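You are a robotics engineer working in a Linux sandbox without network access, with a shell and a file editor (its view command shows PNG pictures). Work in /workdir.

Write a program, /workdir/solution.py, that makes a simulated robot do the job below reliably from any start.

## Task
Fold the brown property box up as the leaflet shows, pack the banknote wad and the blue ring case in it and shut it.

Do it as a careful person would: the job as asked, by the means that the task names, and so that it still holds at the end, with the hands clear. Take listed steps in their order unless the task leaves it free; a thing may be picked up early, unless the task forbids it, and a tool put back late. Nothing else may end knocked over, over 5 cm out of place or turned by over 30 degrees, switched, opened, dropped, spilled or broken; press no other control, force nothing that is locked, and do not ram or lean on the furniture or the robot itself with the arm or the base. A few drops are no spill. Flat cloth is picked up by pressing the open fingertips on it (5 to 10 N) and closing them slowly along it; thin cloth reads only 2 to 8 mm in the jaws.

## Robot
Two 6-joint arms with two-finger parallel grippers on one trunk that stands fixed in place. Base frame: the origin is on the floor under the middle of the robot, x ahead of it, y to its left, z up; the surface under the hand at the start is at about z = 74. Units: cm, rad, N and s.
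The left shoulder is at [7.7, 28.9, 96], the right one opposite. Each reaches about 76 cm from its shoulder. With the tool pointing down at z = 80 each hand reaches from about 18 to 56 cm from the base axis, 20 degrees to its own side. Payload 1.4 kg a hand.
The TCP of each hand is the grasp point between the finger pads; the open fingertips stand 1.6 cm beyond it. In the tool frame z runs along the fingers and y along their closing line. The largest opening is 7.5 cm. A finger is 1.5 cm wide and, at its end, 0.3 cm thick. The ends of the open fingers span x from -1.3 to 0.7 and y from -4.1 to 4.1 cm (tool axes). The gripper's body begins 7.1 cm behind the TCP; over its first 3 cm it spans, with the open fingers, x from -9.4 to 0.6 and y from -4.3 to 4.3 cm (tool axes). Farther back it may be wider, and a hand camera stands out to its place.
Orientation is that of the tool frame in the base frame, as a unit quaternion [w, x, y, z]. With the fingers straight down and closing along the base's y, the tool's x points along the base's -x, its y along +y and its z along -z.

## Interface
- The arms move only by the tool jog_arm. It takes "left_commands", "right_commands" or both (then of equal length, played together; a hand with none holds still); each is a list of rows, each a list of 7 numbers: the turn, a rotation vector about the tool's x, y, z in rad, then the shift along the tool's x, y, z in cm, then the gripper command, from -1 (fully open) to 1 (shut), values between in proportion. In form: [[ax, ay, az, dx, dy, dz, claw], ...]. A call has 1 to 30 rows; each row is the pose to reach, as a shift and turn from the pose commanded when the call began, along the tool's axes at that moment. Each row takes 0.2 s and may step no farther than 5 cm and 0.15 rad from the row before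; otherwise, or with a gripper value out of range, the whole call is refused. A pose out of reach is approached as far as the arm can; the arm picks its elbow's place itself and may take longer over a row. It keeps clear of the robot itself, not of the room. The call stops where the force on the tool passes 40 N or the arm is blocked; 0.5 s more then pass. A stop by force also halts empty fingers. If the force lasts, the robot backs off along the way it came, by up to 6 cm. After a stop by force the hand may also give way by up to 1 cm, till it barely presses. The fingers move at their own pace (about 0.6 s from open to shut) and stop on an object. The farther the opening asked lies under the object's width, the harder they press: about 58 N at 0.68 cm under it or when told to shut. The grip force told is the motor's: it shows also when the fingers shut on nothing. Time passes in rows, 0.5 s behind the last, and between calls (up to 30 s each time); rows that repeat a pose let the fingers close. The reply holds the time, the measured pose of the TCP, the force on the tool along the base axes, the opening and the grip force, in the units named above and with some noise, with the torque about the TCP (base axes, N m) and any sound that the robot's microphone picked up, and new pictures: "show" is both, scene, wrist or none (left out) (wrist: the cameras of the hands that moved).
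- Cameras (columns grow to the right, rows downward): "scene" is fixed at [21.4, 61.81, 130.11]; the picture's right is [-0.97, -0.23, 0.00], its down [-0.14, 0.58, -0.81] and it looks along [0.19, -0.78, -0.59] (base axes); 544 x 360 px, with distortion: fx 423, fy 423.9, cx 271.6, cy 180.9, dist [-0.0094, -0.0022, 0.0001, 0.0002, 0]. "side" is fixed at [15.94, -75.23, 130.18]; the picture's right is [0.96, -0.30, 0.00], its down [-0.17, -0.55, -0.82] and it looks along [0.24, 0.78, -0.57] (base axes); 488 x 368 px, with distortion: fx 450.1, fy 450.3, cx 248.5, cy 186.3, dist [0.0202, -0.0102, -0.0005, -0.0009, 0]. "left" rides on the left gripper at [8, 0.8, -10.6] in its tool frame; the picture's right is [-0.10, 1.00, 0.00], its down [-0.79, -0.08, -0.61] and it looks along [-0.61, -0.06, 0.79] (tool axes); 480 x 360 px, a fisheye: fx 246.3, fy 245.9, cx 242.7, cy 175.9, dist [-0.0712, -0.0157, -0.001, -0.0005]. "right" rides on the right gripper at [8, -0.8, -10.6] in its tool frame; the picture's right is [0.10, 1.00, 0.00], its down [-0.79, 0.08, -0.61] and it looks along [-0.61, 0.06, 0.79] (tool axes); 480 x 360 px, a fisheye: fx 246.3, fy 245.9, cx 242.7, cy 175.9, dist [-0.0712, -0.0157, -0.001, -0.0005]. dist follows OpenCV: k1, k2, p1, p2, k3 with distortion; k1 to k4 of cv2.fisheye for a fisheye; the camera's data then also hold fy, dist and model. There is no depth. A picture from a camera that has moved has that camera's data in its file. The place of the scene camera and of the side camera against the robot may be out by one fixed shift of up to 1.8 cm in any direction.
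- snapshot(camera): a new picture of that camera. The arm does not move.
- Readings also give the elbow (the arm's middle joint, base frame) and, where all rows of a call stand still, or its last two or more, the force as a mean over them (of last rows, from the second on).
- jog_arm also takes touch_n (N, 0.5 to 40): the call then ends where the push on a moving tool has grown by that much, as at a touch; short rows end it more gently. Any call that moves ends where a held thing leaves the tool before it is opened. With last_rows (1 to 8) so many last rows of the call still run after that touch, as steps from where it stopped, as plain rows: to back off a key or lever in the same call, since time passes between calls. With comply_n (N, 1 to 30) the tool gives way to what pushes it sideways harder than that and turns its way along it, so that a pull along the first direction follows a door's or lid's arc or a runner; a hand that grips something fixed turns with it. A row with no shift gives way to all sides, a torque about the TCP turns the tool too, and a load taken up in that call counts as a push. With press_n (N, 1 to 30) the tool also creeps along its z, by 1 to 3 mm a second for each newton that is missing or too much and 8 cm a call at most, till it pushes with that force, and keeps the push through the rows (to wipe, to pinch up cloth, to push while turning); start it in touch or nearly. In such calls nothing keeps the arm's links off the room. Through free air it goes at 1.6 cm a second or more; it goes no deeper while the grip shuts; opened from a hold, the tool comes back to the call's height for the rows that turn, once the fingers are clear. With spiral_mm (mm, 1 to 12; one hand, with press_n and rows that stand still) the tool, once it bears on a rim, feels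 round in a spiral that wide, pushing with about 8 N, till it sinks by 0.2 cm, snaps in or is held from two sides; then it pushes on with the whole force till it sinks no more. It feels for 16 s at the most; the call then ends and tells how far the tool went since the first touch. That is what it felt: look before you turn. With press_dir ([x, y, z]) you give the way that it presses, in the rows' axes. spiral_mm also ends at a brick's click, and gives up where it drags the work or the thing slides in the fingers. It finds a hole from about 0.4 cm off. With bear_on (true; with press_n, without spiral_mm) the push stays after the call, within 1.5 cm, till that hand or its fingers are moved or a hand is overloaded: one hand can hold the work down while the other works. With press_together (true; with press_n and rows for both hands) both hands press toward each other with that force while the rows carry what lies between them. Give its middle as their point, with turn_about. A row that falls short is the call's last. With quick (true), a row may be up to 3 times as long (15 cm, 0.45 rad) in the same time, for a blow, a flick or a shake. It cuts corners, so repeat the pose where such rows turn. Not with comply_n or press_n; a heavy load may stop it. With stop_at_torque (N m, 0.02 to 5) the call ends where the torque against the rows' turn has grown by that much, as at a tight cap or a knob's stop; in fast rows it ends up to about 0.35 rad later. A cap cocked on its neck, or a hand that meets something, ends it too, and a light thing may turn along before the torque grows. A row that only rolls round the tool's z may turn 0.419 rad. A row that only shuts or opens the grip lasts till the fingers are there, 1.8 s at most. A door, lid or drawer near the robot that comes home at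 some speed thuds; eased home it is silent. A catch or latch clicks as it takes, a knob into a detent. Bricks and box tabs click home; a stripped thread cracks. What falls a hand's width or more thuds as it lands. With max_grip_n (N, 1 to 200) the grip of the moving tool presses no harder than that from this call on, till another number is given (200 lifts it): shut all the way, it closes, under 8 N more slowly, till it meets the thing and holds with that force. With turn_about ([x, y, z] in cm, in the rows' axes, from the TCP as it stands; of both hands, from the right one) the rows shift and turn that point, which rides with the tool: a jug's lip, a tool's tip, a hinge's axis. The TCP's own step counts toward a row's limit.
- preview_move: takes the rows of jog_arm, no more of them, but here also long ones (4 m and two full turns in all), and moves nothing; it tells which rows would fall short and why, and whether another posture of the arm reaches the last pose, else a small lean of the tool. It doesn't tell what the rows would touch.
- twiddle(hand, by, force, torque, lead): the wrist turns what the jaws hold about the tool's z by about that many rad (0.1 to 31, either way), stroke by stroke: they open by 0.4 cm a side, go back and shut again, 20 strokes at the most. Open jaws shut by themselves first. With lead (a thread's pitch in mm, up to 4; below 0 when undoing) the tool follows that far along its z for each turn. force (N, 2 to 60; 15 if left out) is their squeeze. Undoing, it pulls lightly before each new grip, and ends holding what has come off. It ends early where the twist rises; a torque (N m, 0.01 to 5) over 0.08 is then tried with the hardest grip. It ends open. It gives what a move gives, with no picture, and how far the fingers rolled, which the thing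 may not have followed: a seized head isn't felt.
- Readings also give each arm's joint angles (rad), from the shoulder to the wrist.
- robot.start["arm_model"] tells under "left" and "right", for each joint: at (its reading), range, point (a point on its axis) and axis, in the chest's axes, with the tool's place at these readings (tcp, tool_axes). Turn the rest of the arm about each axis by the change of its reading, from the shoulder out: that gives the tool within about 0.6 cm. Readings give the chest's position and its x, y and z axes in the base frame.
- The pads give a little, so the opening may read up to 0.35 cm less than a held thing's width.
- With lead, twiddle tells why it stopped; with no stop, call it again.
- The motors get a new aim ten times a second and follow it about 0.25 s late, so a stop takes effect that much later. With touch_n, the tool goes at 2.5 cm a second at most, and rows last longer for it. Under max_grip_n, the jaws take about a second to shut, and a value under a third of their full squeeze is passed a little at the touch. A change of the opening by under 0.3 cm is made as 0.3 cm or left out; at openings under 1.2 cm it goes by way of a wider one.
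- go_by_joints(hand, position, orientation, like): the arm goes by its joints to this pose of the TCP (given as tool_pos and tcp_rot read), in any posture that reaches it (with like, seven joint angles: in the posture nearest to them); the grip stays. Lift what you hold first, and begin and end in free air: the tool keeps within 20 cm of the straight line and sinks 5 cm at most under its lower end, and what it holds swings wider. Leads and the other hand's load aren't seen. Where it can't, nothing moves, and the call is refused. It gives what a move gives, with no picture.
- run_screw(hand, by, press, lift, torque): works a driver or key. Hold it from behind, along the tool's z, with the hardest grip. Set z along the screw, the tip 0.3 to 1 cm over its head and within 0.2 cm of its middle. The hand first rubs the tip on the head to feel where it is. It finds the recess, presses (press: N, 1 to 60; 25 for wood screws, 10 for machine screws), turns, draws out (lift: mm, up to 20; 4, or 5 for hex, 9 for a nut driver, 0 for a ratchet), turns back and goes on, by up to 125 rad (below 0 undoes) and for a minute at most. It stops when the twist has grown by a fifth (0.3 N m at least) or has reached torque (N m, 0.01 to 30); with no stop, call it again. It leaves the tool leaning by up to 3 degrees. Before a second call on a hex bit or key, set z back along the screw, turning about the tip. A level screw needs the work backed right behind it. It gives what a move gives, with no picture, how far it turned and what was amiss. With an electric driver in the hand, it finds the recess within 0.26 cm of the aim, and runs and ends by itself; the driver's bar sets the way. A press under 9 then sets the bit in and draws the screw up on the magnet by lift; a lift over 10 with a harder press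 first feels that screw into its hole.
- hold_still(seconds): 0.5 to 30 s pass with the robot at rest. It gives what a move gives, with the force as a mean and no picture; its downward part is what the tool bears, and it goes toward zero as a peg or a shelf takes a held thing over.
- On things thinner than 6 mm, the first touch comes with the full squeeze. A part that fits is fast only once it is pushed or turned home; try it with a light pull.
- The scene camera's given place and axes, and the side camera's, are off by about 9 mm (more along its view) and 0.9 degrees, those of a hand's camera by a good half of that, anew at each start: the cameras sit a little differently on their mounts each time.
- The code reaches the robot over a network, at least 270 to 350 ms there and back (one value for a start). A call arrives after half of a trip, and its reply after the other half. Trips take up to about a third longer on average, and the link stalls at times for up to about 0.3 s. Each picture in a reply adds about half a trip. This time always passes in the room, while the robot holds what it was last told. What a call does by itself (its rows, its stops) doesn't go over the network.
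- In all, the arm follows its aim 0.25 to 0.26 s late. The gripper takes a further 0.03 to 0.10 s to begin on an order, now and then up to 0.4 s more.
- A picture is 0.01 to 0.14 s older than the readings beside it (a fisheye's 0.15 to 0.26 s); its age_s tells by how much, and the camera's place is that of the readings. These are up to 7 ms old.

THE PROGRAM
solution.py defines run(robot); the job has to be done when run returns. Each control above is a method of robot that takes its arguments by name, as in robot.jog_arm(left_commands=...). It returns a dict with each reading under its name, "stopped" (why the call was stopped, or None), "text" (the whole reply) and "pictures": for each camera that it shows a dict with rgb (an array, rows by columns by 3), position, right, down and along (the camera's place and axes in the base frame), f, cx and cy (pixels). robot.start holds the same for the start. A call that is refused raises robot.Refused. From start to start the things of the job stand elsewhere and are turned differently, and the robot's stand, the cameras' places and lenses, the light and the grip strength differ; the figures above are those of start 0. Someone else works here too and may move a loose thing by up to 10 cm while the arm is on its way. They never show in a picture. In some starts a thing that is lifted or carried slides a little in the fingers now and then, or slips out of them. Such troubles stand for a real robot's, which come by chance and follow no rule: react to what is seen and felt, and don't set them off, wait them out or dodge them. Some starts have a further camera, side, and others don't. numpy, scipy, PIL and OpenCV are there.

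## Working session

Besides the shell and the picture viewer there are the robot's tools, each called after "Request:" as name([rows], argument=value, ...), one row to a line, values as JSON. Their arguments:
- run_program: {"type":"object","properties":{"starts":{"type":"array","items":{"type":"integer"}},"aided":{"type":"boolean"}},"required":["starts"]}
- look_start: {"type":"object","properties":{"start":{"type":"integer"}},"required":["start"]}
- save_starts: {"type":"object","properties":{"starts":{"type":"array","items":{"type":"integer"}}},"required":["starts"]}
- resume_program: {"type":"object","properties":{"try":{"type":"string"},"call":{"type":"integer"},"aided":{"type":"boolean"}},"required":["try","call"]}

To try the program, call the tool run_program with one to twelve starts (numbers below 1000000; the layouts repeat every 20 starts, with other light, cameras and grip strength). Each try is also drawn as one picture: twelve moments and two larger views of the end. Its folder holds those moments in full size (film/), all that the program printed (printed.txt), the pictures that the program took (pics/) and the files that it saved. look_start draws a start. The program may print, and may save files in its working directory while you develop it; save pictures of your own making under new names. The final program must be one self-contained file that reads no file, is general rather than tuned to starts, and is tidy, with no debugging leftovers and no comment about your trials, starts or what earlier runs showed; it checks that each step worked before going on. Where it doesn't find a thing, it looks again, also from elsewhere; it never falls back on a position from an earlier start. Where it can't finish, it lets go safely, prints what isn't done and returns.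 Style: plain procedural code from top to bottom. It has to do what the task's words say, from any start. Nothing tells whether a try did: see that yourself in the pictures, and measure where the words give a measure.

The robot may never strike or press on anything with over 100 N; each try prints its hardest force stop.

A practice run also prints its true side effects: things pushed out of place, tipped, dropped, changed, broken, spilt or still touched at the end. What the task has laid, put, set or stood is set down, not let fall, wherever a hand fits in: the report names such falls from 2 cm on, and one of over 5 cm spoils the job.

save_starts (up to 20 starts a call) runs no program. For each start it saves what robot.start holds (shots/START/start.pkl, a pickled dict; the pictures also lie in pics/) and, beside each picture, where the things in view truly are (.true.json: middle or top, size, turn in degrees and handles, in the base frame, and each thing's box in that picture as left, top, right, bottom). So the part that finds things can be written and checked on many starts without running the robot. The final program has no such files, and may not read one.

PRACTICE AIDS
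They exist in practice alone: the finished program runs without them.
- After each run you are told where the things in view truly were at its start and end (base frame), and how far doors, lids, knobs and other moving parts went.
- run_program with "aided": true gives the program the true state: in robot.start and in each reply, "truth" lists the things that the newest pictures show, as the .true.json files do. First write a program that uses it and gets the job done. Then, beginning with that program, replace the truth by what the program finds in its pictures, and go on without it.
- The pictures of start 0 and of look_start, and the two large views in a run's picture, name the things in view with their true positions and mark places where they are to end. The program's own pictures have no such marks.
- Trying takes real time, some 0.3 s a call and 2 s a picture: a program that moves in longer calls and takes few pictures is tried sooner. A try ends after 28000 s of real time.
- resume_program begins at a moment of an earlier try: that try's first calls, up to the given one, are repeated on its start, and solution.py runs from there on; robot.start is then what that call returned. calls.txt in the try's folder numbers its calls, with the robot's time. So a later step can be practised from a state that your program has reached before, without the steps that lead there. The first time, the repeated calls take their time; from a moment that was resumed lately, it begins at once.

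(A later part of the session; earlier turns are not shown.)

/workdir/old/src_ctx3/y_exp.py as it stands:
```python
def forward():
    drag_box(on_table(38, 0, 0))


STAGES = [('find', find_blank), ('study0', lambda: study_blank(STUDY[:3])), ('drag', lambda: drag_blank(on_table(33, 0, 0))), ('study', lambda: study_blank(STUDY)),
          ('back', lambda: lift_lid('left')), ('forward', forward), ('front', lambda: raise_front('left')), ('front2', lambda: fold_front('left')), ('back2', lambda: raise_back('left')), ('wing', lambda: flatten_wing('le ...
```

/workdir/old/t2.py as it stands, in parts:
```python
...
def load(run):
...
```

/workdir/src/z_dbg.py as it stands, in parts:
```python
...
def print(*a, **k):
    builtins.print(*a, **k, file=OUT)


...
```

```bash
cd /workdir && cat src/c_see.py src/y_exp.py src/z_dbg.py
```

```text
# ---------------------------------------------------------------- the box

CARD = 0.15
DEEP, WIDE, HIGH = 4.86, 8.58, 5.0  # half depth, half width and height of the box
EAR, WING = 8.35, 7.8  # v of the creases of the ears and the lid's wings
LID = 9.47


def both_halves(half):
    return half + [(u, -v) for u, v in half[::-1] if v]


def list_panels():
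    """name: (parent, point on the crease, its axis, outline), all on the flat blank."""
    panels = {
        'floor': (None, (DEEP, 0), EY, both_halves([(-DEEP, WIDE), (DEEP, WIDE)])),
        'front': ('floor', (-DEEP, 0), EY, both_halves([(-8.8, 0), (-9.1, 0.7), (-9.86, 1), (-9.86, EAR), (-DEEP, EAR)])),
        'back': ('floor', (DEEP, 0), -EY, both_halves([(DEEP, EAR), (9.86, EAR)])),
        'lid': ('back', (9.86, 0), -EY, both_halves([(9.86, WING), (19.33, WING)])),
        'tuck': ('lid', (19.33, 0), -EY, both_halves([(19.33, 7.35), (22.2, 7.35), (22.9, 7.15), (23.6, 6.5), (23.85, 5.7)]))}
    ear = [(5.1, EAR), (5.1, 12.4), (5.5, 12.8), (8.1, 12.8), (9.65, 10.2), (9.65, EAR)]
    wing = [(10.1, WING), (10.2, 8.5), (10.9, 9.75), (12.4, 11.05), (14.1, 12.0), (17.38, 12.0), (18.93, WING)]
    for h in HANDS:
        s = SIDE[h]
        for name, parent, v, outline in [
                ('outer', 'floor', WIDE, [(-4.9, WIDE), (-4.9, 13.58), (4.9, 13.58), (4.9, WIDE)]),
                ('top', h + ' outer', 13.58, [(-4.62, 13.58), (-4.62, 14.05), (4.62, 14.05), (4.62, 13.58)]),
                ('inner', h + ' top', 14.05, [(-4.62, 14.05), (-4.33, 18.85), (4.33, 18.85), (4.62, 14.05)]),
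                ('front ear', 'front', EAR, [(-u, v) for u, v in ear[::-1]]),
                ('back ear', 'back', EAR, ear),
                ('wing', 'lid', WING, wing)]:
            panels[f'{h} {name}'] = (parent, (0, s * v), s * EX, [(a, s * b) for a, b in outline[::int(s)]])
    return {name: (parent, np.r_[point, CARD / 2], axis, np.c_[outline, np.full(len(outline), CARD / 2)])
            for name, (parent, point, axis, outline) in panels.items()}


PANELS = list_panels()


def panel_poses(fold):
    poses = {None: np.eye(4)}
    for name, (parent, point, axis, _) in PANELS.items():
        poses[name] = poses[parent] @ hinge(point, axis, np.radians(fold[name]))
    return poses


def rim(outline, spacing=0.4):
    """Points along a closed outline that runs clockwise, and the way it runs there."""
    points, ways = [], []
    for a, b in zip(outline, np.roll(outline, -1, 0)):
        length = np.linalg.norm(b - a)
        if length > 1:
            for s in np.linspace(0.3, length - 0.3, int(length / spacing)):
                points.append(a + s * (b - a) / length)
                ways.append((b - a) / length)
    return np.array(points).reshape(-1, 3), np.array(ways).reshape(-1, 3)


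def blank_rim():
    """The rim of the flat blank, where bare table lies beside it."""
    outlines = [panel[3] for panel in PANELS.values()]
    points, ways = (np.vstack(part) for part in zip(*map(rim, outlines)))
    free = [all(cv2.pointPolygonTest(o[:, :2].astype(np.float32), (u, v), False) < 0 for o in outlines)
            for u, v, _ in points + 0.5 * np.cross(EZ, ways)]
    return points[free] + CARD / 2 * EZ, ways[free]


BLANK_RIM = blank_rim()


# ---------------------------------------------------------------- pictures

def given_pose(picture):
    axes = np.array([picture['right'], picture['down'], picture['along']]).T
    return frame(Rotation.from_matrix(axes).as_matrix(), picture['position'])


def camera_pose(view, error=None, slip=None):
    name = view['name']
    slip = nudge((slip or S['slip'])[name])
    if name not in HANDS:
        return view['given'] @ slip
    return true_pose(name, view['joints'][name], error) @ S['mount'][name] @ slip


def project(view, T, P):
    """Pixels of the points P in a camera at T; far off the picture for points it cannot see."""
    x, y, z = np.moveaxis((np.asarray(P, float) - T[:3, 3]) @ T[:3, :3], -1, 0)
    k = view['dist']
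    r = np.hypot(x, y) + 1e-12
    angle = np.arctan2(r, z)
    if view['fisheye']:
        t2 = np.minimum(angle, 1.25) ** 2
        d = angle * (1 + t2 * (k[0] + t2 * (k[1] + t2 * (k[2] + t2 * k[3]))))
    else:
        d = np.tan(np.minimum(angle, 1.4))
        r2 = np.minimum(d * d, 1.0)
        d = d * (1 + r2 * (k[0] + r2 * (k[1] + r2 * k[4])))
    return np.stack([d * x / r, d * y / r], -1) * view['focal'] + view['centre']


def sample(image, pixels, order=1):
    return map_coordinates(image, [pixels[..., 1], pixels[..., 0]], order=order)


def make_view(name, picture):
    """A picture with its lens, the robot's posture, and its hue where it shows card or wood."""
    rgb = cv2.GaussianBlur(np.asarray(picture['rgb'], np.float32), (0, 0), 0.7)
    red, green, blue = np.moveaxis(rgb, -1, 0)
    warm = (red - blue > 25) & (red - blue > 0.2 * red)
    return dict(name=name, given=given_pose(picture), fisheye=picture.get('model') == 'fisheye',
                dist=np.r_[picture.get('dist', []), np.zeros(5)], centre=np.array([picture['cx'], picture['cy']]),
                focal=np.array([picture['f'], picture.get('fy', picture['f'])]),
                joints={h: joints(h) for h in HANDS}, gaps={h: gap_of(h) for h in HANDS}, rgb=rgb,
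                hue=(green - blue) / (np.abs(red - blue) + 3), warm=cv2.erode(warm.astype(np.uint8), np.ones((3, 3))))


def look(*names):
    return [make_view(name, S['robot'].snapshot(camera=name)['pictures'][name]) for name in names]


def fixed_cameras():
    return [name for name in S['slip'] if name not in HANDS]


def unhidden(view):
    """1 where neither hand nor arm can be in the picture."""
    T = camera_pose(view)
    mask = np.ones(view['hue'].shape, np.uint8)
    for h in HANDS:
        pose, points = true_pose(h, view['joints'][h]), apply(stand(h, S['error'][h]), chain(h, view['joints'][h])[2])
        pieces = [apply(pose, piece) for piece in hand_pieces(h, view['gaps'][h])]
        if h == view['name']:
            pieces = pieces[:-2]
        else:
            ball = corners(*[(-3.2, 3.2)] * 3)
            pieces += [np.vstack([a + ball, b + ball]) for a, b in zip(points[1:4], points[2:5])]
            pieces.append(apply(pose, corners((-1, 8), (-1, 1), (-15, -12))))
        for piece in pieces:
            pixels = project(view, T, piece)
            if ((piece - T[:3, 3]) @ T[:3, 2]).min() > 0.5:
                cv2.fillConvexPoly(mask, cv2.convexHull(pixels.round().astype(np.int32)), 0)
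    return cv2.erode(mask, np.ones((7, 7)))


def plan_view(view, image, origin, size, pitch, z=TABLE):
    """The image laid on a level plane; rows run along y, columns along x."""
    x, y = np.meshgrid(origin[0] + pitch * np.arange(size[0]), origin[1] + pitch * np.arange(size[1]))
    pixels = project(view, camera_pose(view), np.stack([x, y, np.full(x.shape, z)], -1))
    return cv2.remap(image.astype(np.float32), pixels.astype(np.float32), None, cv2.INTER_LINEAR)


# ---------------------------------------------------------------- the flat blank, which also calibrates the arms

AREA = ((0.0, -70.0), (200, 280), 0.5)  # origin, size and pitch of the map on which things are sought


def card_map(view):
    """On the table's plane: up to 1 where the picture shows card, down to -1 where it shows wood."""
    valid = plan_view(view, view['warm'] * unhidden(view), *AREA) > 0.99
    hue = plan_view(view, view['hue'], *AREA)
    valid &= hue > 0.25
    if valid.sum() < 500:
        return np.zeros_like(hue)
    return (np.clip((hue - np.percentile(hue[valid], 45) - 0.07) / 0.05, -1, 1) * valid).astype(np.float32)


def match_blank(card, angles, near=None):
    """The place (x, y, degrees) at which the blank's shape fits the map best, and how well (up to 1)."""
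    (x0, y0), _, pitch = AREA
    best = (-np.inf, None)
    for angle in angles:
        shape = np.zeros((121, 121), np.uint8)
        for panel in PANELS.values():
            cv2.fillPoly(shape, [((panel[3] @ turn(EZ, angle).T)[:, :2] / pitch + 60).round().astype(np.int32)], 1)
        ring = cv2.dilate(shape, cv2.getStructuringElement(cv2.MORPH_ELLIPSE, (15, 15))) - shape
        score = cv2.filter2D(card, -1, (shape / shape.sum() - ring / ring.sum()) / 2, borderType=cv2.BORDER_CONSTANT)
        y, x = np.indices(score.shape) * pitch + np.array([y0, x0])[:, None, None]
        if near is not None:
            score[np.hypot(x - near[0], y - near[1]) > 7] = -np.inf
        k = np.unravel_index(score.argmax(), score.shape)
        if score[k] > best[0]:
            best = (score[k], np.array([x[k], y[k], angle]))
    return best


def rim_edges(view, T, usable, span):
    """For the rim's points: the nearby step from card to wood, the normal in the picture, whether one is found."""
    points, ways = BLANK_RIM
    pixels = project(view, T, points)
    along = unit(project(view, T, points + 0.01 * ways) - pixels)
    normals = np.c_[along[:, 1], -along[:, 0]]
    steps = np.arange(-span - 2, span + 2.1, 0.5)
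    lines = pixels[:, None] + steps[None, :, None] * normals[:, None]
    hue = sample(view['hue'], lines)
    drop = (hue[:, :-4] - hue[:, 4:]) * sample(usable, lines, 0)[:, 2:-2]
    i, k = np.arange(len(points)), drop[:, 1:-1].argmax(1) + 1
    before, peak, after = drop[i, k - 1], drop[i, k], drop[i, k + 1]
    found = (peak > 0.03) & (before > 0) & (after > 0) & (hue[i, k + 4] > 0.25)
    shift = steps[k + 2] + 0.25 * np.clip((after - before) / (2 * peak - before - after + 1e-9), -1, 1)
    return pixels + shift[:, None] * normals, normals, found


def fit_blank(view, T, spans):
    """The camera's pose in the blank's frame, with its weights, or None where the rim is not seen well."""
    usable = cv2.erode(view['warm'], np.ones((3, 3))) * unhidden(view)
    for span in spans:
        edges, normals, found = rim_edges(view, T, usable, span)
        if found.sum() < 60:
            return None

        def misfit(x):
            off = ((project(view, T @ nudge(x), BLANK_RIM[0][found]) - edges[found]) * normals[found]).sum(1)
            return np.r_[off, 0.1 * x]
        fit = least_squares(misfit, np.zeros(6), loss='cauchy', f_scale=span / 5, max_nfev=20)
        T = T @ nudge(fit.x)
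    close = np.abs(fit.fun[:-6]) < 1.0
    if close.sum() < 60 or close.mean() < 0.7:
        return None
    spread = 1.5 * np.linalg.inv(fit.jac.T @ fit.jac) + np.diag([0.1] * 3 + [0.05] * 3) ** 2
    return T, np.linalg.cholesky(np.linalg.inv(spread)).T


def note_fingertips(view):
    """Finds the open fingertips, dark against the brightest background that the hand's camera has had."""
    h = view['name']
    bright = S['bright'][h] = np.maximum(S['bright'].get(h, 0), view['rgb'][..., 0])
    S['tips'][h] = []
    for s in (1, -1):
        point = np.array([0.6, s * 3.9, 1.52])
        x, y = project(view, S['mount'][h], point).round().astype(int)
        patch = cv2.resize(bright[y - 28:y + 28, x - 28:x + 28], None, fx=4, fy=4, interpolation=cv2.INTER_LINEAR)
        dark, light = np.percentile(patch, [2, 70])
        count, labels = cv2.connectedComponents((patch < (dark + light) / 2).astype(np.uint8))
        rows, columns = np.nonzero(labels == np.bincount(labels[-1], minlength=2)[1:].argmax() + 1)
        if count > 1 and dark < 0.65 * light and rows.min() > 8 and np.ptp(columns[rows < rows.min() + 20]) < 48:
            apex = np.array([columns[rows < rows.min() + 6].mean(), rows.min()])
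            S['tips'][h].append((point, (apex + 0.5) / 4 - 0.5 + [x - 28, y - 28]))


def calibrate():
    """Fits the arms' errors, the cameras' mounts and the blank's places to all the views of the flat blank."""
    names = list(S['slip'])
    lens = {view['name']: view for view in S['views']}
    spread = np.concatenate([[0.5, 0.6, 0.7, 2.5, 2.5, 2.5, 0.5, 0.5, 0.3, 1, 1, 0.5]] * 2
                            + [[0.35] * 6 if name in HANDS else [0.7] * 3 + [1.2] * 3 for name in names])

    def unpack(x):
        errors, slips, places = np.split(x, [24, len(spread)])
        return dict(zip(HANDS, errors.reshape(2, 12))), dict(zip(names, slips.reshape(-1, 6))), list(places.reshape(-1, 3))

    def misfit(x):
        error, slip, places = unpack(x)
        parts = [0.7 * x[:len(spread)] / spread]
        for view in S['views']:
            D = inv(on_table(*places[view['place']]) @ view['fit']) @ camera_pose(view, error, slip)
            parts.append(view['weights'] @ np.r_[np.degrees(cv2.Rodrigues(D[:3, :3])[0][:, 0]), D[:3, 3]])
        for h in sorted(set(S['tips']) & set(lens)):
            parts += [(project(lens[h], S['mount'][h] @ nudge(slip[h]), point) - pixel) / 0.7 for point, pixel in S['tips'][h]]
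        return np.concatenate(parts)
    x = np.concatenate([S['error'][h] for h in HANDS] + [S['slip'][name] for name in names] + S['places'])
    fit = least_squares(misfit, x, loss='soft_l1', f_scale=2, max_nfev=20, ftol=1e-3)
    postures = {h: posture(h, S['want'][h], joints(h))[0] for h in HANDS}
    S['error'], S['slip'], S['places'] = unpack(fit.x)
    S['box'] = on_table(*S['places'][-1])
    for h in HANDS:
        S['want'][h] = waypoint(true_pose(h, postures[h]), S['want'][h][2])
    note('calibrate', len(S['views']), np.sqrt(np.mean(fit.fun ** 2)), S['places'][-1], 'tips', fit.fun[-8:] * .7, '\n', S['error']['left'], S['slip']['left'], '\n', S['error']['right'], S['slip']['right'])


def add_view(view, rough=False):
    """Fits the flat blank in a view and keeps the result for calibrate()."""
    place = S['places'][-1]
    scale = 1.0 if view['name'] in HANDS else 0.5
    if view['name'] in HANDS and view['gaps'][view['name']] > OPEN - 0.1:
        note_fingertips(view)
    if rough:
        place = match_blank(card_map(view), place[2] + np.arange(-9, 10, 3), place)[1]
    fit = fit_blank(view, inv(on_table(*place)) @ camera_pose(view), np.maximum(3, scale * np.array([24, 16, 10, 6, 4, 3])))
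    if fit:
        kept = {key: value for key, value in view.items() if key not in ('rgb', 'hue', 'warm')}
        S['views'].append(dict(kept, fit=fit[0], weights=fit[1], place=len(S['places']) - 1))
    return bool(fit)


def find_blank():
    """Looks over the table from several places until the blank is found. Gives the views."""
    views = [make_view(name, picture) for name, picture in S['now']['pictures'].items()]
    for x, y, lean in [(30, 20, 0.1), (36, 26, 0.3), (26, 14, 0.0)]:
        swing({h: [at([x, SIDE[h] * y, TABLE + 21], aim([lean, -0.1 * SIDE[h], -1], [-0.7, SIDE[h], 0]), OPEN, base=np.eye(4))]
               for h in HANDS}, rest=2)
        views += look(*S['slip'])
        cards = np.array([card_map(view) for view in views])
        score, place = match_blank(cards.sum(0) / np.maximum((cards != 0).sum(0), 1).astype(np.float32), range(-180, 180, 5))
        note('blank', score, place)
        S['places'], S['views'] = [place], []
        if score > 0.3 and sum([add_view(view, rough=True) for view in views]) >= 2:
            calibrate()
            return views
    raise Failed('the flat box was not found')


def study_blank(poses):
    """Views the flat blank from several poses of each hand and calibrates on them."""
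    for h in HANDS:
        mirror = np.array([1, SIDE[h], 1])
        base = frame(p=S['box'][:3, 3])
        swing({OTHER[h]: [home(OTHER[h])]})
        for p, z, x in poses:
            point = at(p * mirror, aim(z * mirror, x * mirror), OPEN, base=base)
            if reaches(h, point):
                swing({h: [point]}, rest=2)
                seen = add_view(look(h)[0])
                note('study', h, p, seen)
    calibrate()


def obstacles():
    """Points on the box as it stands."""
    poses = panel_poses(S['fold'])
    return np.vstack([apply(S['box'] @ poses[name], np.vstack([outline, rim(outline, 1.5)[0], outline.mean(0)]))
                      for name, (_, _, _, outline) in PANELS.items()])


STAGES = [('find', find_blank), ('study0', lambda: study_blank(STUDY[:3])), ('drag', lambda: drag_blank(on_table(33, 0, 0))), ('study', lambda: study_blank(STUDY)),
          ('back', lambda: (see_box(), pry_wing('left'))), ('lid', lambda: lift_lid('left')), ('back2', lambda: raise_back('left')),
          ('bear', lambda: fold_back_ear('right')), ('bear2', lambda: fold_back_ear('left')), ('front', lambda: raise_front('left')),
          ('ears', lambda: fold_ear('right', -1)), ('hold2', lambda: hold_front('right', 80)), ('ears2', lambda: fold_ear('left', -1)),
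          ('roll', lambda: (go({'right': [on_front('right', 88, 0, push=12)]}), roll_side('left'))), ('seat', lambda: seat_tab('left')), ('hold3', lambda: hold_front('left', 88)), ('roll2', lambda: roll_side('right')), ('seat2', lambda: seat_tab('right')), ('leave', lambda: (let_go('left'), [travel(h, home(h)) for h in HANDS], see_box('scene', 'side', *HANDS))), ('pack', lambda: pack('left')), ('pack2', lambda: pack('right')), ('tuck', lambda: fold_tuck('left')), ('wings', lambda: fold_wings('left')), ('shut', lambda: shut_lid('left')), ('end', None)]
import sys, pickle, io, builtins, base64, zlib, traceback, time
np.set_printoptions(precision=2, suppress=True, linewidth=220)
OUT = io.StringIO()
LOG = []
SHORT = {'front wall': 'front', 'back wall': 'back', 'lid': 'lid', 'tuck flap': 'tuck'}
for _s in HANDS:
    for _n, _k in (('outer wall', 'outer'), ('wall top', 'top'), ('inner wall', 'inner'), ('front ear', 'front ear'), ('back ear', 'back ear'), ('lid wing', 'wing')):
        SHORT[_s + ' ' + _n] = _s + ' ' + _k
TRUTH = {}
OLD = {}
CALL0 = [0]
SHOWN = {}


def print(*a, **k):
    builtins.print(*a, **k, file=OUT)


def note(*a):
    print(f'[{CALL0[0] + len(LOG)}]', *[round(float(x), 2) if isinstance(x, (float, np.floating)) else x for x in a])


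def true_fold():
    f = {SHORT[n[19:]]: t for n, t in TRUTH.items() if 'moves' in t}
    out = {k: t['now'] for k, t in f.items()}
    for k, t in f.items():
        if k.endswith('ear') and k.split()[1] not in out and TRUTH.get('brown property box', {}).get('tilt', 9) < 2:
            a = np.array(t['axis']) * SIDE[k.split()[0]]
            out[k.split()[1]] = round(float(np.degrees(np.arctan2(abs(a[2]), np.sign(a[0]) * np.hypot(*a[:2])))), 1)
    return out


def abbr(k):
    return ''.join(w[0] for w in k.split()).upper() if ' ' in k else k


def rep(tag='', *hands):
    b = TRUTH.get('brown property box')
    s = tag
    if b:
        where = f" box {b['centre']} y{b['yaw'] + 90:.0f} t{b['tilt']} "
        s += (where if where != SHOWN.get('box') else ' ') + ' '.join(f'{abbr(k)}={v:.3g}' for k, v in sorted(true_fold().items()) if abs(v - SHOWN.get(k, 0)) > 0.8)
        SHOWN.update({k: v for k, v in true_fold().items() if abs(v - SHOWN.get(k, 0)) > 0.8}, box=where)
    for h in hands:
        s += f" | {h[0]} tip {tip(h)} err {tip(h) - apply(inv(S['box']), S['want'][h][0])} gap {gap_of(h)}"
    if s.strip() != 'see': note(s)


class Spy:
    def __init__(self, robot):
        self.robot, self.start, self.Refused = robot, robot.start, robot.Refused

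    def __getattr__(self, name):
        def call(**k):
            r = getattr(self.robot, name)(**k)
            if r.get('truth'):
                if name != 'snapshot': OLD.update(TRUTH); TRUTH.clear()
                TRUTH.update({t['name']: t for t in r['truth']})
            e = dict({a: b for a, b in r.items() if a != 'pictures'}, call=name, pics=list(r.get('pictures') or {}))
            if e['pics']:
                e['S'] = pickle.dumps({a: ({x: y for x, y in b.items() if x not in ('pictures', 'truth')} if a == 'now' else b) for a, b in S.items() if a not in ('robot', 'bright', 'views', 'heard')})
            LOG.append(e)
            if name != 'snapshot':
                extra = [l for l in r['text'].split('\n') if not l.startswith(('t:', 'left_', 'right_', 'chest', 'stops so far', 'left joints', 'right joints'))]
                if extra: note('>>', extra)
            return r
        return call


def checkpoint(name):
    st = {a: b for a, b in S.items() if a not in ('robot', 'heard')}
    st['now'] = {a: b for a, b in S['now'].items() if a != 'pictures'}
    if name not in ('find', 'park', 'drag'): st['bright'] = {}
    st['heard'] = ''
    pickle.dump((CALL0[0] + len(LOG), st), open(f'ck_{name}.pkl', 'wb'))
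    note('== before', name)


def run(robot):
    spy = Spy(robot)
    TRUTH.update({t['name']: t for t in robot.start.get('truth') or []})
    t0 = time.process_time()
    try:
        if RESUME:
            CALL0[0], st = pickle.loads(zlib.decompress(base64.b64decode(RESUME)))
            S.update(st, robot=spy)
        else:
            begin(spy)
        names = [n for n, _ in STAGES]
        for name, stage in STAGES[names.index(FIRST) if FIRST else 0:]:
            checkpoint(name)
            if name == LAST: break
            stage()
            rep('after ' + name)
    except Exception:
        print(' < '.join(f'{f.name}:{f.lineno}' for f in traceback.extract_tb(sys.exc_info()[2])[:0:-1]), repr(sys.exc_info()[1]))
    finally:
        note('cpu', time.process_time() - t0)
        pickle.dump(LOG, open('log.pkl', 'wb'))
        open('out.txt', 'w').write(OUT.getvalue())


def true_box():
    b = TRUTH.get('brown property box')
    if b and b['tilt'] > 10:
        return np.r_[TRUTH['brown property box back wall']['pivot'][:2] - DEEP * S['box'][:2, 0], place_of(S['box'])[2] - S['gauge'][2]]
    A, B = ([np.zeros(2)], [b['centre'][:2]]) if b else ([], [])
    for n, p in (('left outer wall', (0, WIDE)), ('right outer wall', (0, -WIDE)), ('front wall', (-DEEP, 0)), ('back wall', (DEEP, 0))):
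        if 'brown property box ' + n in TRUTH:
            A.append(p); B.append(TRUTH['brown property box ' + n]['pivot'][:2])
    A, B = np.array(A) @ [1, 1j], np.array(B) @ [1, 1j]
    a = np.degrees(np.angle(np.vdot(A - A.mean(), B - B.mean())))
    if b: a = np.clip(a, b['yaw'] + 89.5, b['yaw'] + 90.5) if len(A) > 2 else b['yaw'] + 90
    c = B.mean() - np.exp(1j * np.radians(a)) * A.mean()
    return np.array([c.real, c.imag, a])


def see_box(*cameras):
    look(*[c for c in cameras if c in S['slip']])
    S.setdefault('gauge', place_of(S['box']) - true_box())
    S['box'] = on_table(*(true_box() + S['gauge']))
    S['fold'].update(true_fold(), floor=TRUTH.get('brown property box', {'tilt': 0})['tilt'])
    rep('see')
```

```bash
cd /workdir && cat build.py dry.py dry_stubs.py last.sh tr.py ed.py dev.py mont.py; ls runs | tail -40
```

```text
#!/usr/bin/env python3
# build.py [first] [last] [rundir]  : dev build; resumes from checkpoint 'first' of rundir, stops before 'last'
import sys,glob,base64,zlib,pickle
a=sys.argv[1:]+['-']*3;first,last,run=[None if x=='-' else x for x in a[:3]]
src=''.join(open(f).read() for f in sorted(glob.glob('/workdir/src/*.py')))
res=None
if first:
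    f=sorted(glob.glob(f'/workdir/runs/{run or ""}*/ck_{first}.pkl'))[-1];b=open(f,'rb').read();res=base64.b64encode(zlib.compress(b)).decode()
    print('resume',f.split('/')[-2],'call',pickle.loads(b)[0])
open('/workdir/solution.py','w').write(src+f'\nFIRST, LAST, RESUME = {first!r}, {last!r}, {res!r}\n')
compile(src,'s','exec')
#!/usr/bin/env python3
# kinematic dry run of the built solution.py (resumed builds only); optional x y yaw of the box
import sys,collections
G={'__name__':'sol'};exec(compile(open('/workdir/solution.py').read(),'solution.py','exec'),G);np=G['np'];S=G['S']
import builtins
worst={}
def play(paths,**k):
    plans={h:G['commands'](h,p) for h,p in paths.items()}
    q={h:G['joints'](h) for h in G['HANDS']}
    f=sys._getframe(1);tr=[]
    while f.f_code.co_name!='run':
        if f.f_code.co_name not in('go','swing','<lambda>'): tr.append(f'{f.f_code.co_name}:{f.f_lineno}')
        f=f.f_back
    things=G['obstacles']()
    qc={h:G['ik'](h,S['cmd'][h],q[h])[0] for h in q}
    for i,row in enumerate(zip(*paths.values())):
        for h,pt in zip(paths,row):
            q[h],room=G['posture'](h,pt,q[h]);o=G['OTHER'][h]
            c=np.r_[room*10,G['clearances'](h,q[h],pt[2],[G['apply'](G['true_pose'](o,q[o]),G['hand_points'](o,S['want'][o][2])),things[np.linalg.norm(things-pt[0],axis=1)>5]],G['balls'](o,q[o]))]
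            qc[h]=G['ik'](h,plans[h][i][0],qc[h])[0]
            c[[1,2,4]]=np.minimum(c[[1,2,4]],G['clearances'](h,qc[h],pt[2],[G['apply'](G['true_pose'](o,qc[o]),G['hand_points'](o,S['want'][o][2]))],G['balls'](o,qc[o]))[[0,1,3]])
            key=(h[0],'<'.join(tr[:2]));worst[key]=np.minimum(worst.get(key,c),c)
    for h in paths:
        S['want'][h]=paths[h][-1];S['cmd'][h]=plans[h][-1][0];S['way'][h]=np.zeros(6);S['torque'][h]=np.zeros(6)
        j=np.zeros(7);j[G['LIVE']]=q[h];S['now'][h+'_joint angles']=j;S['now'][h+'_finger_gap']=paths[h][-1][2]
G['play']=play;G['look']=lambda *a:[];G['note']=G['rep']=lambda *a:None
G['true_fold']=lambda:collections.defaultdict(lambda:90.)
def ck(name):
    if len(sys.argv)>3 and not worst: S['box']=G['on_table'](*map(float,sys.argv[1:4]))
G['checkpoint']=ck
exec(open('/workdir/dry_stubs.py').read(),G)
class R: start={};Refused=KeyError
import os;os.chdir('/tmp');G['run'](R)
for k,c in worst.items():
    if os.environ.get('ALL') or c[0]<1 or c[1]<1.2 or c[2]<2 or c[3]<-0.7 or c[4]<1 or c[5]<0.5: builtins.print(k,'room*10,arm,slab,table,hand,box',c)
builtins.print(G['OUT'].getvalue()[-700:],'dry done')

def see_box(*a,**k):
    n=sys._getframe(1).f_code.co_name
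    if n=='raise_front': S['fold'].update({'floor':87} if len(a)==3 else {'floor':0,'front':80})
    if n=='hold_front': S['fold']['front']=sys._getframe(1).f_locals.get('angle')
    if n=='fold_back_ear': S['fold']['back']=84
def expect(name,lo,hi): S['fold'][name]=(lo+hi)/2 if lo!=18 else 26
def felt(h): return np.array([0,-5.*SIDE[h],0])
_go=go
def go(*a,**k):
    _go(*a,**k); S['heard']='click'
TRUTH.update({'banknote wad':dict(centre=[44.9,27.8],yaw=92),'blue ring case':dict(centre=[43.9,-28.7],yaw=85)})
_sb=see_box
def see_box(*a,**k):
    n=sys._getframe(1).f_code.co_name
    if n=='raise_front': S['fold'].update({'floor':87} if len(a)==3 else {'floor':0,'front':80})
    if n=='hold_front': S['fold']['front']=sys._getframe(1).f_locals.get('angle')
    if n=='fold_back_ear': S['fold']['back']=84
    if n=='seat_tab': S['fold'].update({sys._getframe(1).f_locals['h']+' '+k:90 for k in ('outer','top','inner')})
    if n=='fold_wings': S['fold'].update({'tuck':90,'left wing':170})
    if n=='shut_lid': S['fold'].update({'lid':48,'left wing':90,'right wing':90})
#!/bin/bash
D=$(ls -d /workdir/runs/* | tail -1); ln -sfn $D /workdir/L; echo $D; grep -v '^$' $D/out.txt | cut -c1-${1:-220}
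# tr.py run from to : per call tips in the true box frame, and folds
import sys
from dev import *
import glob
run=sorted(glob.glob(f'/workdir/runs/{sys.argv[1]}*'))[-1]
L=pickle.load(open(run+'/log.pkl','rb'))
cks=sorted((pickle.load(open(f,'rb')) for f in glob.glob(run+'/ck_*.pkl')),key=lambda c:c[0])
c0=cks[0][0];a,b=int(sys.argv[2]),int(sys.argv[3]);hs=[h for h in HANDS if len(sys.argv)<5 or h[0] in sys.argv[4]]
S.update([c for c in cks if c[0]<=a][-1][1]);old={}
for i,e in enumerate(L):
    n=c0+i+1
    if 'S' in e: S.update(pickle.loads(e['S']))
    if a<=n<=b and e['call']!='snapshot':
        S['now']=e;T={t['name']:t for t in e.get('truth') or []}
        f={''.join(w[0] for w in k[19:].split()).upper():t['now'] for k,t in T.items() if 'moves' in t}
        bx=T.get('brown property box',{})
        print(n,*[f"{h[0]} {tip(h)} g{gap_of(h)} F{np.array(e[h+'_force'])}" for h in hs],bx.get('centre'),bx.get('yaw'),bx.get('tilt'),{k:v for k,v in f.items() if abs(v-old.get(k,0))>.5})
        old.update(f)
def sub(f,*pairs):
    f='/workdir/src/'+f if '/' not in f else f
    s=open(f).read()
    for a,b in zip(pairs[::2],pairs[1::2]):
        assert a in s,(f,a)
        s=s.replace(a,b)
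    open(f,'w').write(s)
def func(f,text):
    """replace (or append) top-level functions"""
    import re
    f='/workdir/src/'+f if '/' not in f else f
    s=open(f).read()
    for blk in re.split(r'\n(?=def )','\n'+text.strip())[1:]:
        name=re.match(r'def (\w+)',blk)[1]
        m=re.search(r'^def '+name+r'\(.*?(?=^[^\s)]|\Z)',s,re.S|re.M)
        s=s[:m.start()]+blk.rstrip()+'\n\n\n'+s[m.end():] if m else s.rstrip()+'\n\n\n'+blk.rstrip()+'\n\n\n'
    open(f,'w').write(s)
# offline helpers: from dev import *
import glob as _g, pickle, json, sys
exec(''.join(open(f).read() for f in sorted(_g.glob('/workdir/src/[a-y]*.py'))))
np.set_printoptions(precision=2, suppress=True, linewidth=220)
def note(*a): print(*a)
def rep(*a): pass
class _R: pass
def boot(s=0):
    r=_R(); r.start=pickle.load(open(f'/workdir/shots/{s}/start.pkl','rb')); begin(r); return r
def margins(h,pt,opt=None,near=0):
    """joint room and clearances (arm, slab, table, hand, box)"""
    q,room=posture(h,pt); opt=opt or home(OTHER[h]);o=posture(OTHER[h],opt)[0];ob=obstacles()
    return np.r_[room,clearances(h,q,pt[2],[apply(tcp(opt),hand_points(OTHER[h],opt[2])),ob[(np.linalg.norm(ob-pt[0],axis=1)>near)&(ob[:,2]>TABLE+.5)|(np.arange(len(ob))==np.linalg.norm(ob-pt[0],axis=1).argmax())]],balls(OTHER[h],o))]
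def draw(pts,fold,name=None,sc=9):
    """three orthographic views in the box frame"""
    Bi=inv(S['box']);po=panel_poses({**{k:0 for k in PANELS},**fold});ims=[]
    for a,b in ((-EY,EZ),(EX,EZ),(-EY,EX)):
        im=np.full((36*sc,52*sc,3),255,np.uint8);oy=32*sc if b is EZ else 19*sc
        px=lambda P:np.c_[26*sc+sc*P@a,oy-sc*P@b].round().astype(np.int32)
        for k,p in PANELS.items(): cv2.polylines(im,[px(apply(po[k],p[3]))],True,(0,110,170),1,cv2.LINE_AA)
        for h,pt in pts.items():
            col=(200,0,0) if h=='left' else (0,130,0)
            for pc in hand_pieces(h,pt[2]): cv2.polylines(im,[cv2.convexHull(px(apply(Bi@tcp(pt),pc)))],True,col,1,cv2.LINE_AA)
            for x in np.c_[balls(h,posture(h,pt)[0])][9:13]: cv2.circle(im,tuple(map(int,px(apply(Bi,x[None,:3]))[0])),int(x[3]*sc),col,1,cv2.LINE_AA)
        if a is EX: cv2.polylines(im,[cv2.convexHull(px(apply(Bi,corners((0,16.7),(0,),(79.8,86.1)))))],True,(0,0,0),1)
        ims.append(im)
    o=np.hstack(ims)
    if name: cv2.imwrite(name,o)
    return o
def load_run(run):
    """the pictures of a dev run as (view, state, truth, file)"""
    L=pickle.load(open(run+'/log.pkl','rb'));fs=sorted(f for f in _g.glob(run+'/pics/*.png') if '/000_' not in f);out=[]
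    es=[(e,n) for e in L for n in sorted(e['pics'])]
    for (e,n),f in zip(es,fs[len(fs)-len(es):]):
        assert f.endswith(n+'.png'),(f,n)
        st=pickle.loads(e['S']);S.update(st);c=json.load(open(f[:-3]+'json'));c['rgb']=cv2.imread(f)[...,::-1]
        out.append((make_view(n,c),st,{t['name']:t for t in e.get('truth') or []},f))
    return out
def true_place(T):
    b=T['brown property box'];c=np.array(b['centre'][:2]);a=b['yaw']+90
    l,r=T.get('brown property box left outer wall'),T.get('brown property box right outer wall')
    if l and r: d=np.array(l['pivot'])-r['pivot'];a=np.clip(np.degrees(np.arctan2(-d[0],d[1])),a-.5,a+.5)
    return np.r_[c,a]
import sys,cv2,numpy as np
# usage: mont.py out cols scale files...
out,cols,sc=sys.argv[1],int(sys.argv[2]),float(sys.argv[3])
ims=[]
for f in sys.argv[4:]:
    crop=None
    if ':' in f:
        f,c=f.split(':');crop=list(map(int,c.split(',')))
    im=cv2.imread(f)
    if crop: im=im[crop[1]:crop[3],crop[0]:crop[2]]
    im=cv2.resize(im,None,fx=sc,fy=sc,interpolation=cv2.INTER_CUBIC if sc>1 else cv2.INTER_AREA)
    cv2.putText(im,f.split('/')[-1][:-4],(3,14),0,0.5,(0,255,255),1)
    ims.append(im)
H=max(i.shape[0] for i in ims);W=max(i.shape[1] for i in ims)
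rows=(len(ims)+cols-1)//cols
M=np.zeros((rows*H,cols*W,3),np.uint8)
for k,i in enumerate(ims): M[k//cols*H:k//cols*H+i.shape[0],k%cols*W:k%cols*W+i.shape[1]]=i
cv2.imwrite(out,M)
017_start13
018_start13
019_start13
020_start13
021_start13
022_start13
023_start13
024_start13
025_start13
026_start13
027_start13
028_start13
029_start13
030_start13
031_start13
032_start13
033_start13
034_start13
035_start13
036_start13
037_start13
038_start13
039_start13
040_start13
041_start13
042_start13
043_start13
044_start13
045_start13
046_start13
047_start13
048_start13
049_start13
050_start13
051_start13
052_start13
053_start13
054_start13
055_start13
056_start13
```

```bash
cd /workdir && ./last.sh 260; ls L L/pics L/film; cat L/printed.txt | tail -40
```

```text
/workdir/runs/056_start13
[379] == before shut
[384] see box [37.7, 0.7, 74.1] y0 t0 back=90.6 front=89.5 LI=96.9 LO=89.5 LT=82.2 LW=103 lid=46.3 RI=97.4 RO=89.5 RT=81.7 RW=172 tuck=92.6
[386] corner | l tip [-1.55  2.9  10.19] err [-0.07 -0.1   0.29] gap 2.83
[391] see box [37.8, 0.9, 74.1] y-1 t0 lid=44.5 RW=103 tuck=107
[392] f [-1.79  3.    9.28] err [ 0.03 -0.24  0.24] g2.55/6.4 F[ 1.3 -0.7 -2.3] lid=48.5 tuck=115
[393] f [-2.19  3.    8.56] err [ 0.09 -0.21  0.24] g2.55/5.6 F[ 1.5 -0.7 -2.4] box [37.9, 0.8, 74.1] y-1 t0 lid=54.6
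[394] f [-2.52  3.    7.81] err [ 0.19 -0.23  0.27] g2.52/5.1 F[ 1.1 -0.2 -1.4] box [38.0, 0.8, 74.1] y-1 t0 lid=61
[395] f [-2.8   3.    6.89] err [ 0.1  -0.21  0.  ] g2.52/4.3 F[ 0.6  0.1 -1.4] box [38.1, 0.8, 74.1] y-1 t0 lid=68.9
[401] held box [38.5, 0.4, 74.1] y-6 t0 back=91.5 lid=77.1 tuck=99.9 | r tip [-1.96 -4.53  6.92] err [-0.12 -0.53 -0.21] gap 0.0
[402] left box [38.6, 0.4, 74.1] y-5 t0 lid=75.7
[403] shut 84 3 box [38.1, 0.0, 74.1] y-7 t0 lid=86.1 tuck=96.2 | r tip [-2.22 -4.82  5.78] err [-0.16 -0.82 -0.4 ] gap 0.0
[404] shut 90 4 lid=91.2 | r tip [-2.3  -4.89  5.11] err [-0.16 -0.89 -0.34] gap 0.0
[405] shut 90 12  | r tip [-2.09 -4.75  5.27] err [ 0.05 -0.75 -0.18] gap 0.0
[406] shut 90 20  | r tip [-2.13 -4.87  5.08] err [ 0.01 -0.87 -0.37] gap 0.0
[411] see lid=68.2 tuck=103
[418] after shut
[418] == before end
[418] cpu 1.17
L:
calls.txt
ck_end.pkl
ck_shut.pkl
film
film.png
log.pkl
out.txt
pics
printed.txt
solution.py

L/film:
00_630s.png
01_665s.png
02_665s.png
03_700s.png
04_725s.png
05_737s.png
06_737s.png
07_749s.png
08_765s.png
09_780s.png
10_780s.png
11_782s.png

L/pics:
439_right.json
439_right.png
441_scene.json
441_scene.png
442_side.json
442_side.png
443_left.json
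443_left.png
444_right.json
444_right.png
448_scene.json
448_scene.png
449_side.json
449_side.png
450_left.json
450_left.png
451_right.json
451_right.png
457_scene.json
457_scene.png
458_side.json
458_side.png
459_left.json
459_left.png
460_right.json
460_right.png
468_scene.json
468_scene.png
469_side.json
469_side.png
470_left.json
470_left.png
471_right.json
471_right.png
475_scene.json
475_scene.png
476_side.json
476_side.png
477_right.json
477_right.png
478_right.json
478_right.png
```

```bash
cd /workdir && python3 - <<'E'
import pickle
L=pickle.load(open('L/log.pkl','rb'))
for t in L[-1]['truth']: print(t)
print()
for t in L[-3]['truth']: print(t)
E
python3 mont.py m.png 3 1 L/pics/475_scene.png L/pics/476_side.png L/pics/477_right.png L/pics/468_scene.png L/pics/470_left.png L/pics/471_right.png
```

```text
{'name': 'banknote wad', 'centre': [38.4, 2.9, 75.1], 'size': [5.2, 6.6, 1.8], 'yaw': 83.0, 'tilt': 0, 'foot_top_z': [74.2, 76.0]}
{'name': 'brown property box right wall top', 'centre': [37.1, -8.3, 79.1], 'moves': 'turns', 'axis': [-0.99, 0.12, 0.0], 'pivot': [37.1, -8.5, 79.1], 'now': 81.8, 'shut_open': [90.0, 0.0]}
{'name': 'brown property box right lid wing', 'centre': [36.8, -7.2, 79.1], 'handles': [[35.4, -6.7, 78.1]], 'moves': 'turns', 'axis': [0.93, -0.11, -0.35], 'pivot': [37.6, -7.7, 80.7], 'now': 103.3, 'shut_open': [90.0, 0.0]}
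{'name': 'brown property box right outer wall', 'centre': [37.1, -8.5, 76.6], 'moves': 'turns', 'axis': [-0.99, 0.12, 0.0], 'pivot': [37.1, -8.5, 74.1], 'now': 89.5, 'shut_open': [90.0, 0.0]}
{'name': 'brown property box left wall top', 'centre': [39.1, 8.3, 79.1], 'moves': 'turns', 'axis': [0.99, -0.12, 0.0], 'pivot': [39.1, 8.6, 79.1], 'now': 82.3, 'shut_open': [90.0, 0.0]}
{'name': 'brown property box left lid wing', 'centre': [38.5, 7.4, 79.1], 'handles': [[37.0, 7.2, 78.1]], 'moves': 'turns', 'axis': [-0.93, 0.11, 0.35], 'pivot': [39.4, 7.7, 80.7], 'now': 103.3, 'shut_open': [90.0, 0.0]}
{'name': 'brown property box left outer wall', 'centre': [39.1, 8.6, 76.6], 'moves': 'turns', 'axis': [0.99, -0.12, 0.0], 'pivot': [39.1, 8.5, 74.1], 'now': 89.5, 'shut_open': [90.0, 0.0]}
{'name': 'brown property box tuck flap', 'centre': [33.7, 0.5, 80.2], 'handles': [[33.6, 0.6, 78.8]], 'moves': 'turns', 'axis': [-0.12, -0.99, 0.0], 'pivot': [34.0, 0.5, 82.4], 'now': 103.1, 'shut_open': [90.0, 0.0]}
{'name': 'brown property box lid', 'centre': [38.4, 0.0, 80.8], 'moves': 'turns', 'axis': [-0.12, -0.99, 0.0], 'pivot': [42.8, -0.5, 79.1], 'now': 68.2, 'shut_open': [90.0, 0.0]}
{'name': 'brown property box front wall', 'centre': [33.3, 0.6, 76.6], 'moves': 'turns', 'axis': [0.12, 0.99, 0.0], 'pivot': [33.3, 0.6, 74.1], 'now': 89.3, 'shut_open': [90.0, 0.0]}

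{'name': 'banknote wad', 'centre': [38.4, 2.9, 75.1], 'size': [5.2, 6.6, 1.8], 'yaw': 83.0, 'tilt': 0, 'foot_top_z': [74.2, 76.0]}
{'name': 'brown property box right wall top', 'centre': [37.1, -8.3, 79.1], 'moves': 'turns', 'axis': [-0.99, 0.12, 0.0], 'pivot': [37.1, -8.5, 79.1], 'now': 81.8, 'shut_open': [90.0, 0.0]}
{'name': 'brown property box right lid wing', 'centre': [36.8, -7.2, 79.1], 'handles': [[35.4, -6.7, 78.1]], 'moves': 'turns', 'axis': [0.93, -0.11, -0.35], 'pivot': [37.6, -7.7, 80.7], 'now': 103.3, 'shut_open': [90.0, 0.0]}
{'name': 'brown property box right outer wall', 'centre': [37.1, -8.5, 76.6], 'moves': 'turns', 'axis': [-0.99, 0.12, 0.0], 'pivot': [37.1, -8.5, 74.1], 'now': 89.5, 'shut_open': [90.0, 0.0]}
{'name': 'brown property box right inner wall', 'centre': [37.1, -8.0, 76.7], 'handles': [[37.2, -8.0, 75.0]], 'moves': 'turns', 'axis': [-0.99, 0.12, 0.0], 'pivot': [37.1, -8.1, 79.2], 'now': 97.3, 'shut_open': [90.0, 0.0]}
{'name': 'brown property box left wall top', 'centre': [39.1, 8.3, 79.1], 'moves': 'turns', 'axis': [0.99, -0.12, 0.0], 'pivot': [39.1, 8.6, 79.1], 'now': 82.3, 'shut_open': [90.0, 0.0]}
{'name': 'brown property box left lid wing', 'centre': [38.5, 7.4, 79.1], 'handles': [[37.0, 7.2, 78.1]], 'moves': 'turns', 'axis': [-0.93, 0.11, 0.35], 'pivot': [39.4, 7.7, 80.7], 'now': 103.3, 'shut_open': [90.0, 0.0]}
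{'name': 'brown property box left outer wall', 'centre': [39.1, 8.6, 76.6], 'moves': 'turns', 'axis': [0.99, -0.12, 0.0], 'pivot': [39.1, 8.5, 74.1], 'now': 89.5, 'shut_open': [90.0, 0.0]}
{'name': 'brown property box tuck flap', 'centre': [33.7, 0.5, 80.2], 'handles': [[33.6, 0.6, 78.8]], 'moves': 'turns', 'axis': [-0.12, -0.99, 0.0], 'pivot': [34.0, 0.5, 82.4], 'now': 103.1, 'shut_open': [90.0, 0.0]}
{'name': 'brown property box lid', 'centre': [38.4, 0.0, 80.8], 'moves': 'turns', 'axis': [-0.12, -0.99, 0.0], 'pivot': [42.8, -0.5, 79.1], 'now': 68.2, 'shut_open': [90.0, 0.0]}
{'name': 'brown property box front wall', 'centre': [33.3, 0.6, 76.6], 'moves': 'turns', 'axis': [0.12, 0.99, 0.0], 'pivot': [33.3, 0.6, 74.1], 'now': 89.3, 'shut_open': [90.0, 0.0]}
{'name': 'brown property box back wall', 'centre': [42.9, -0.5, 76.6], 'moves': 'turns', 'axis': [-0.12, -0.99, 0.0], 'pivot': [42.9, -0.5, 74.1], 'now': 91.3, 'shut_open': [90.0, 0.0]}
```

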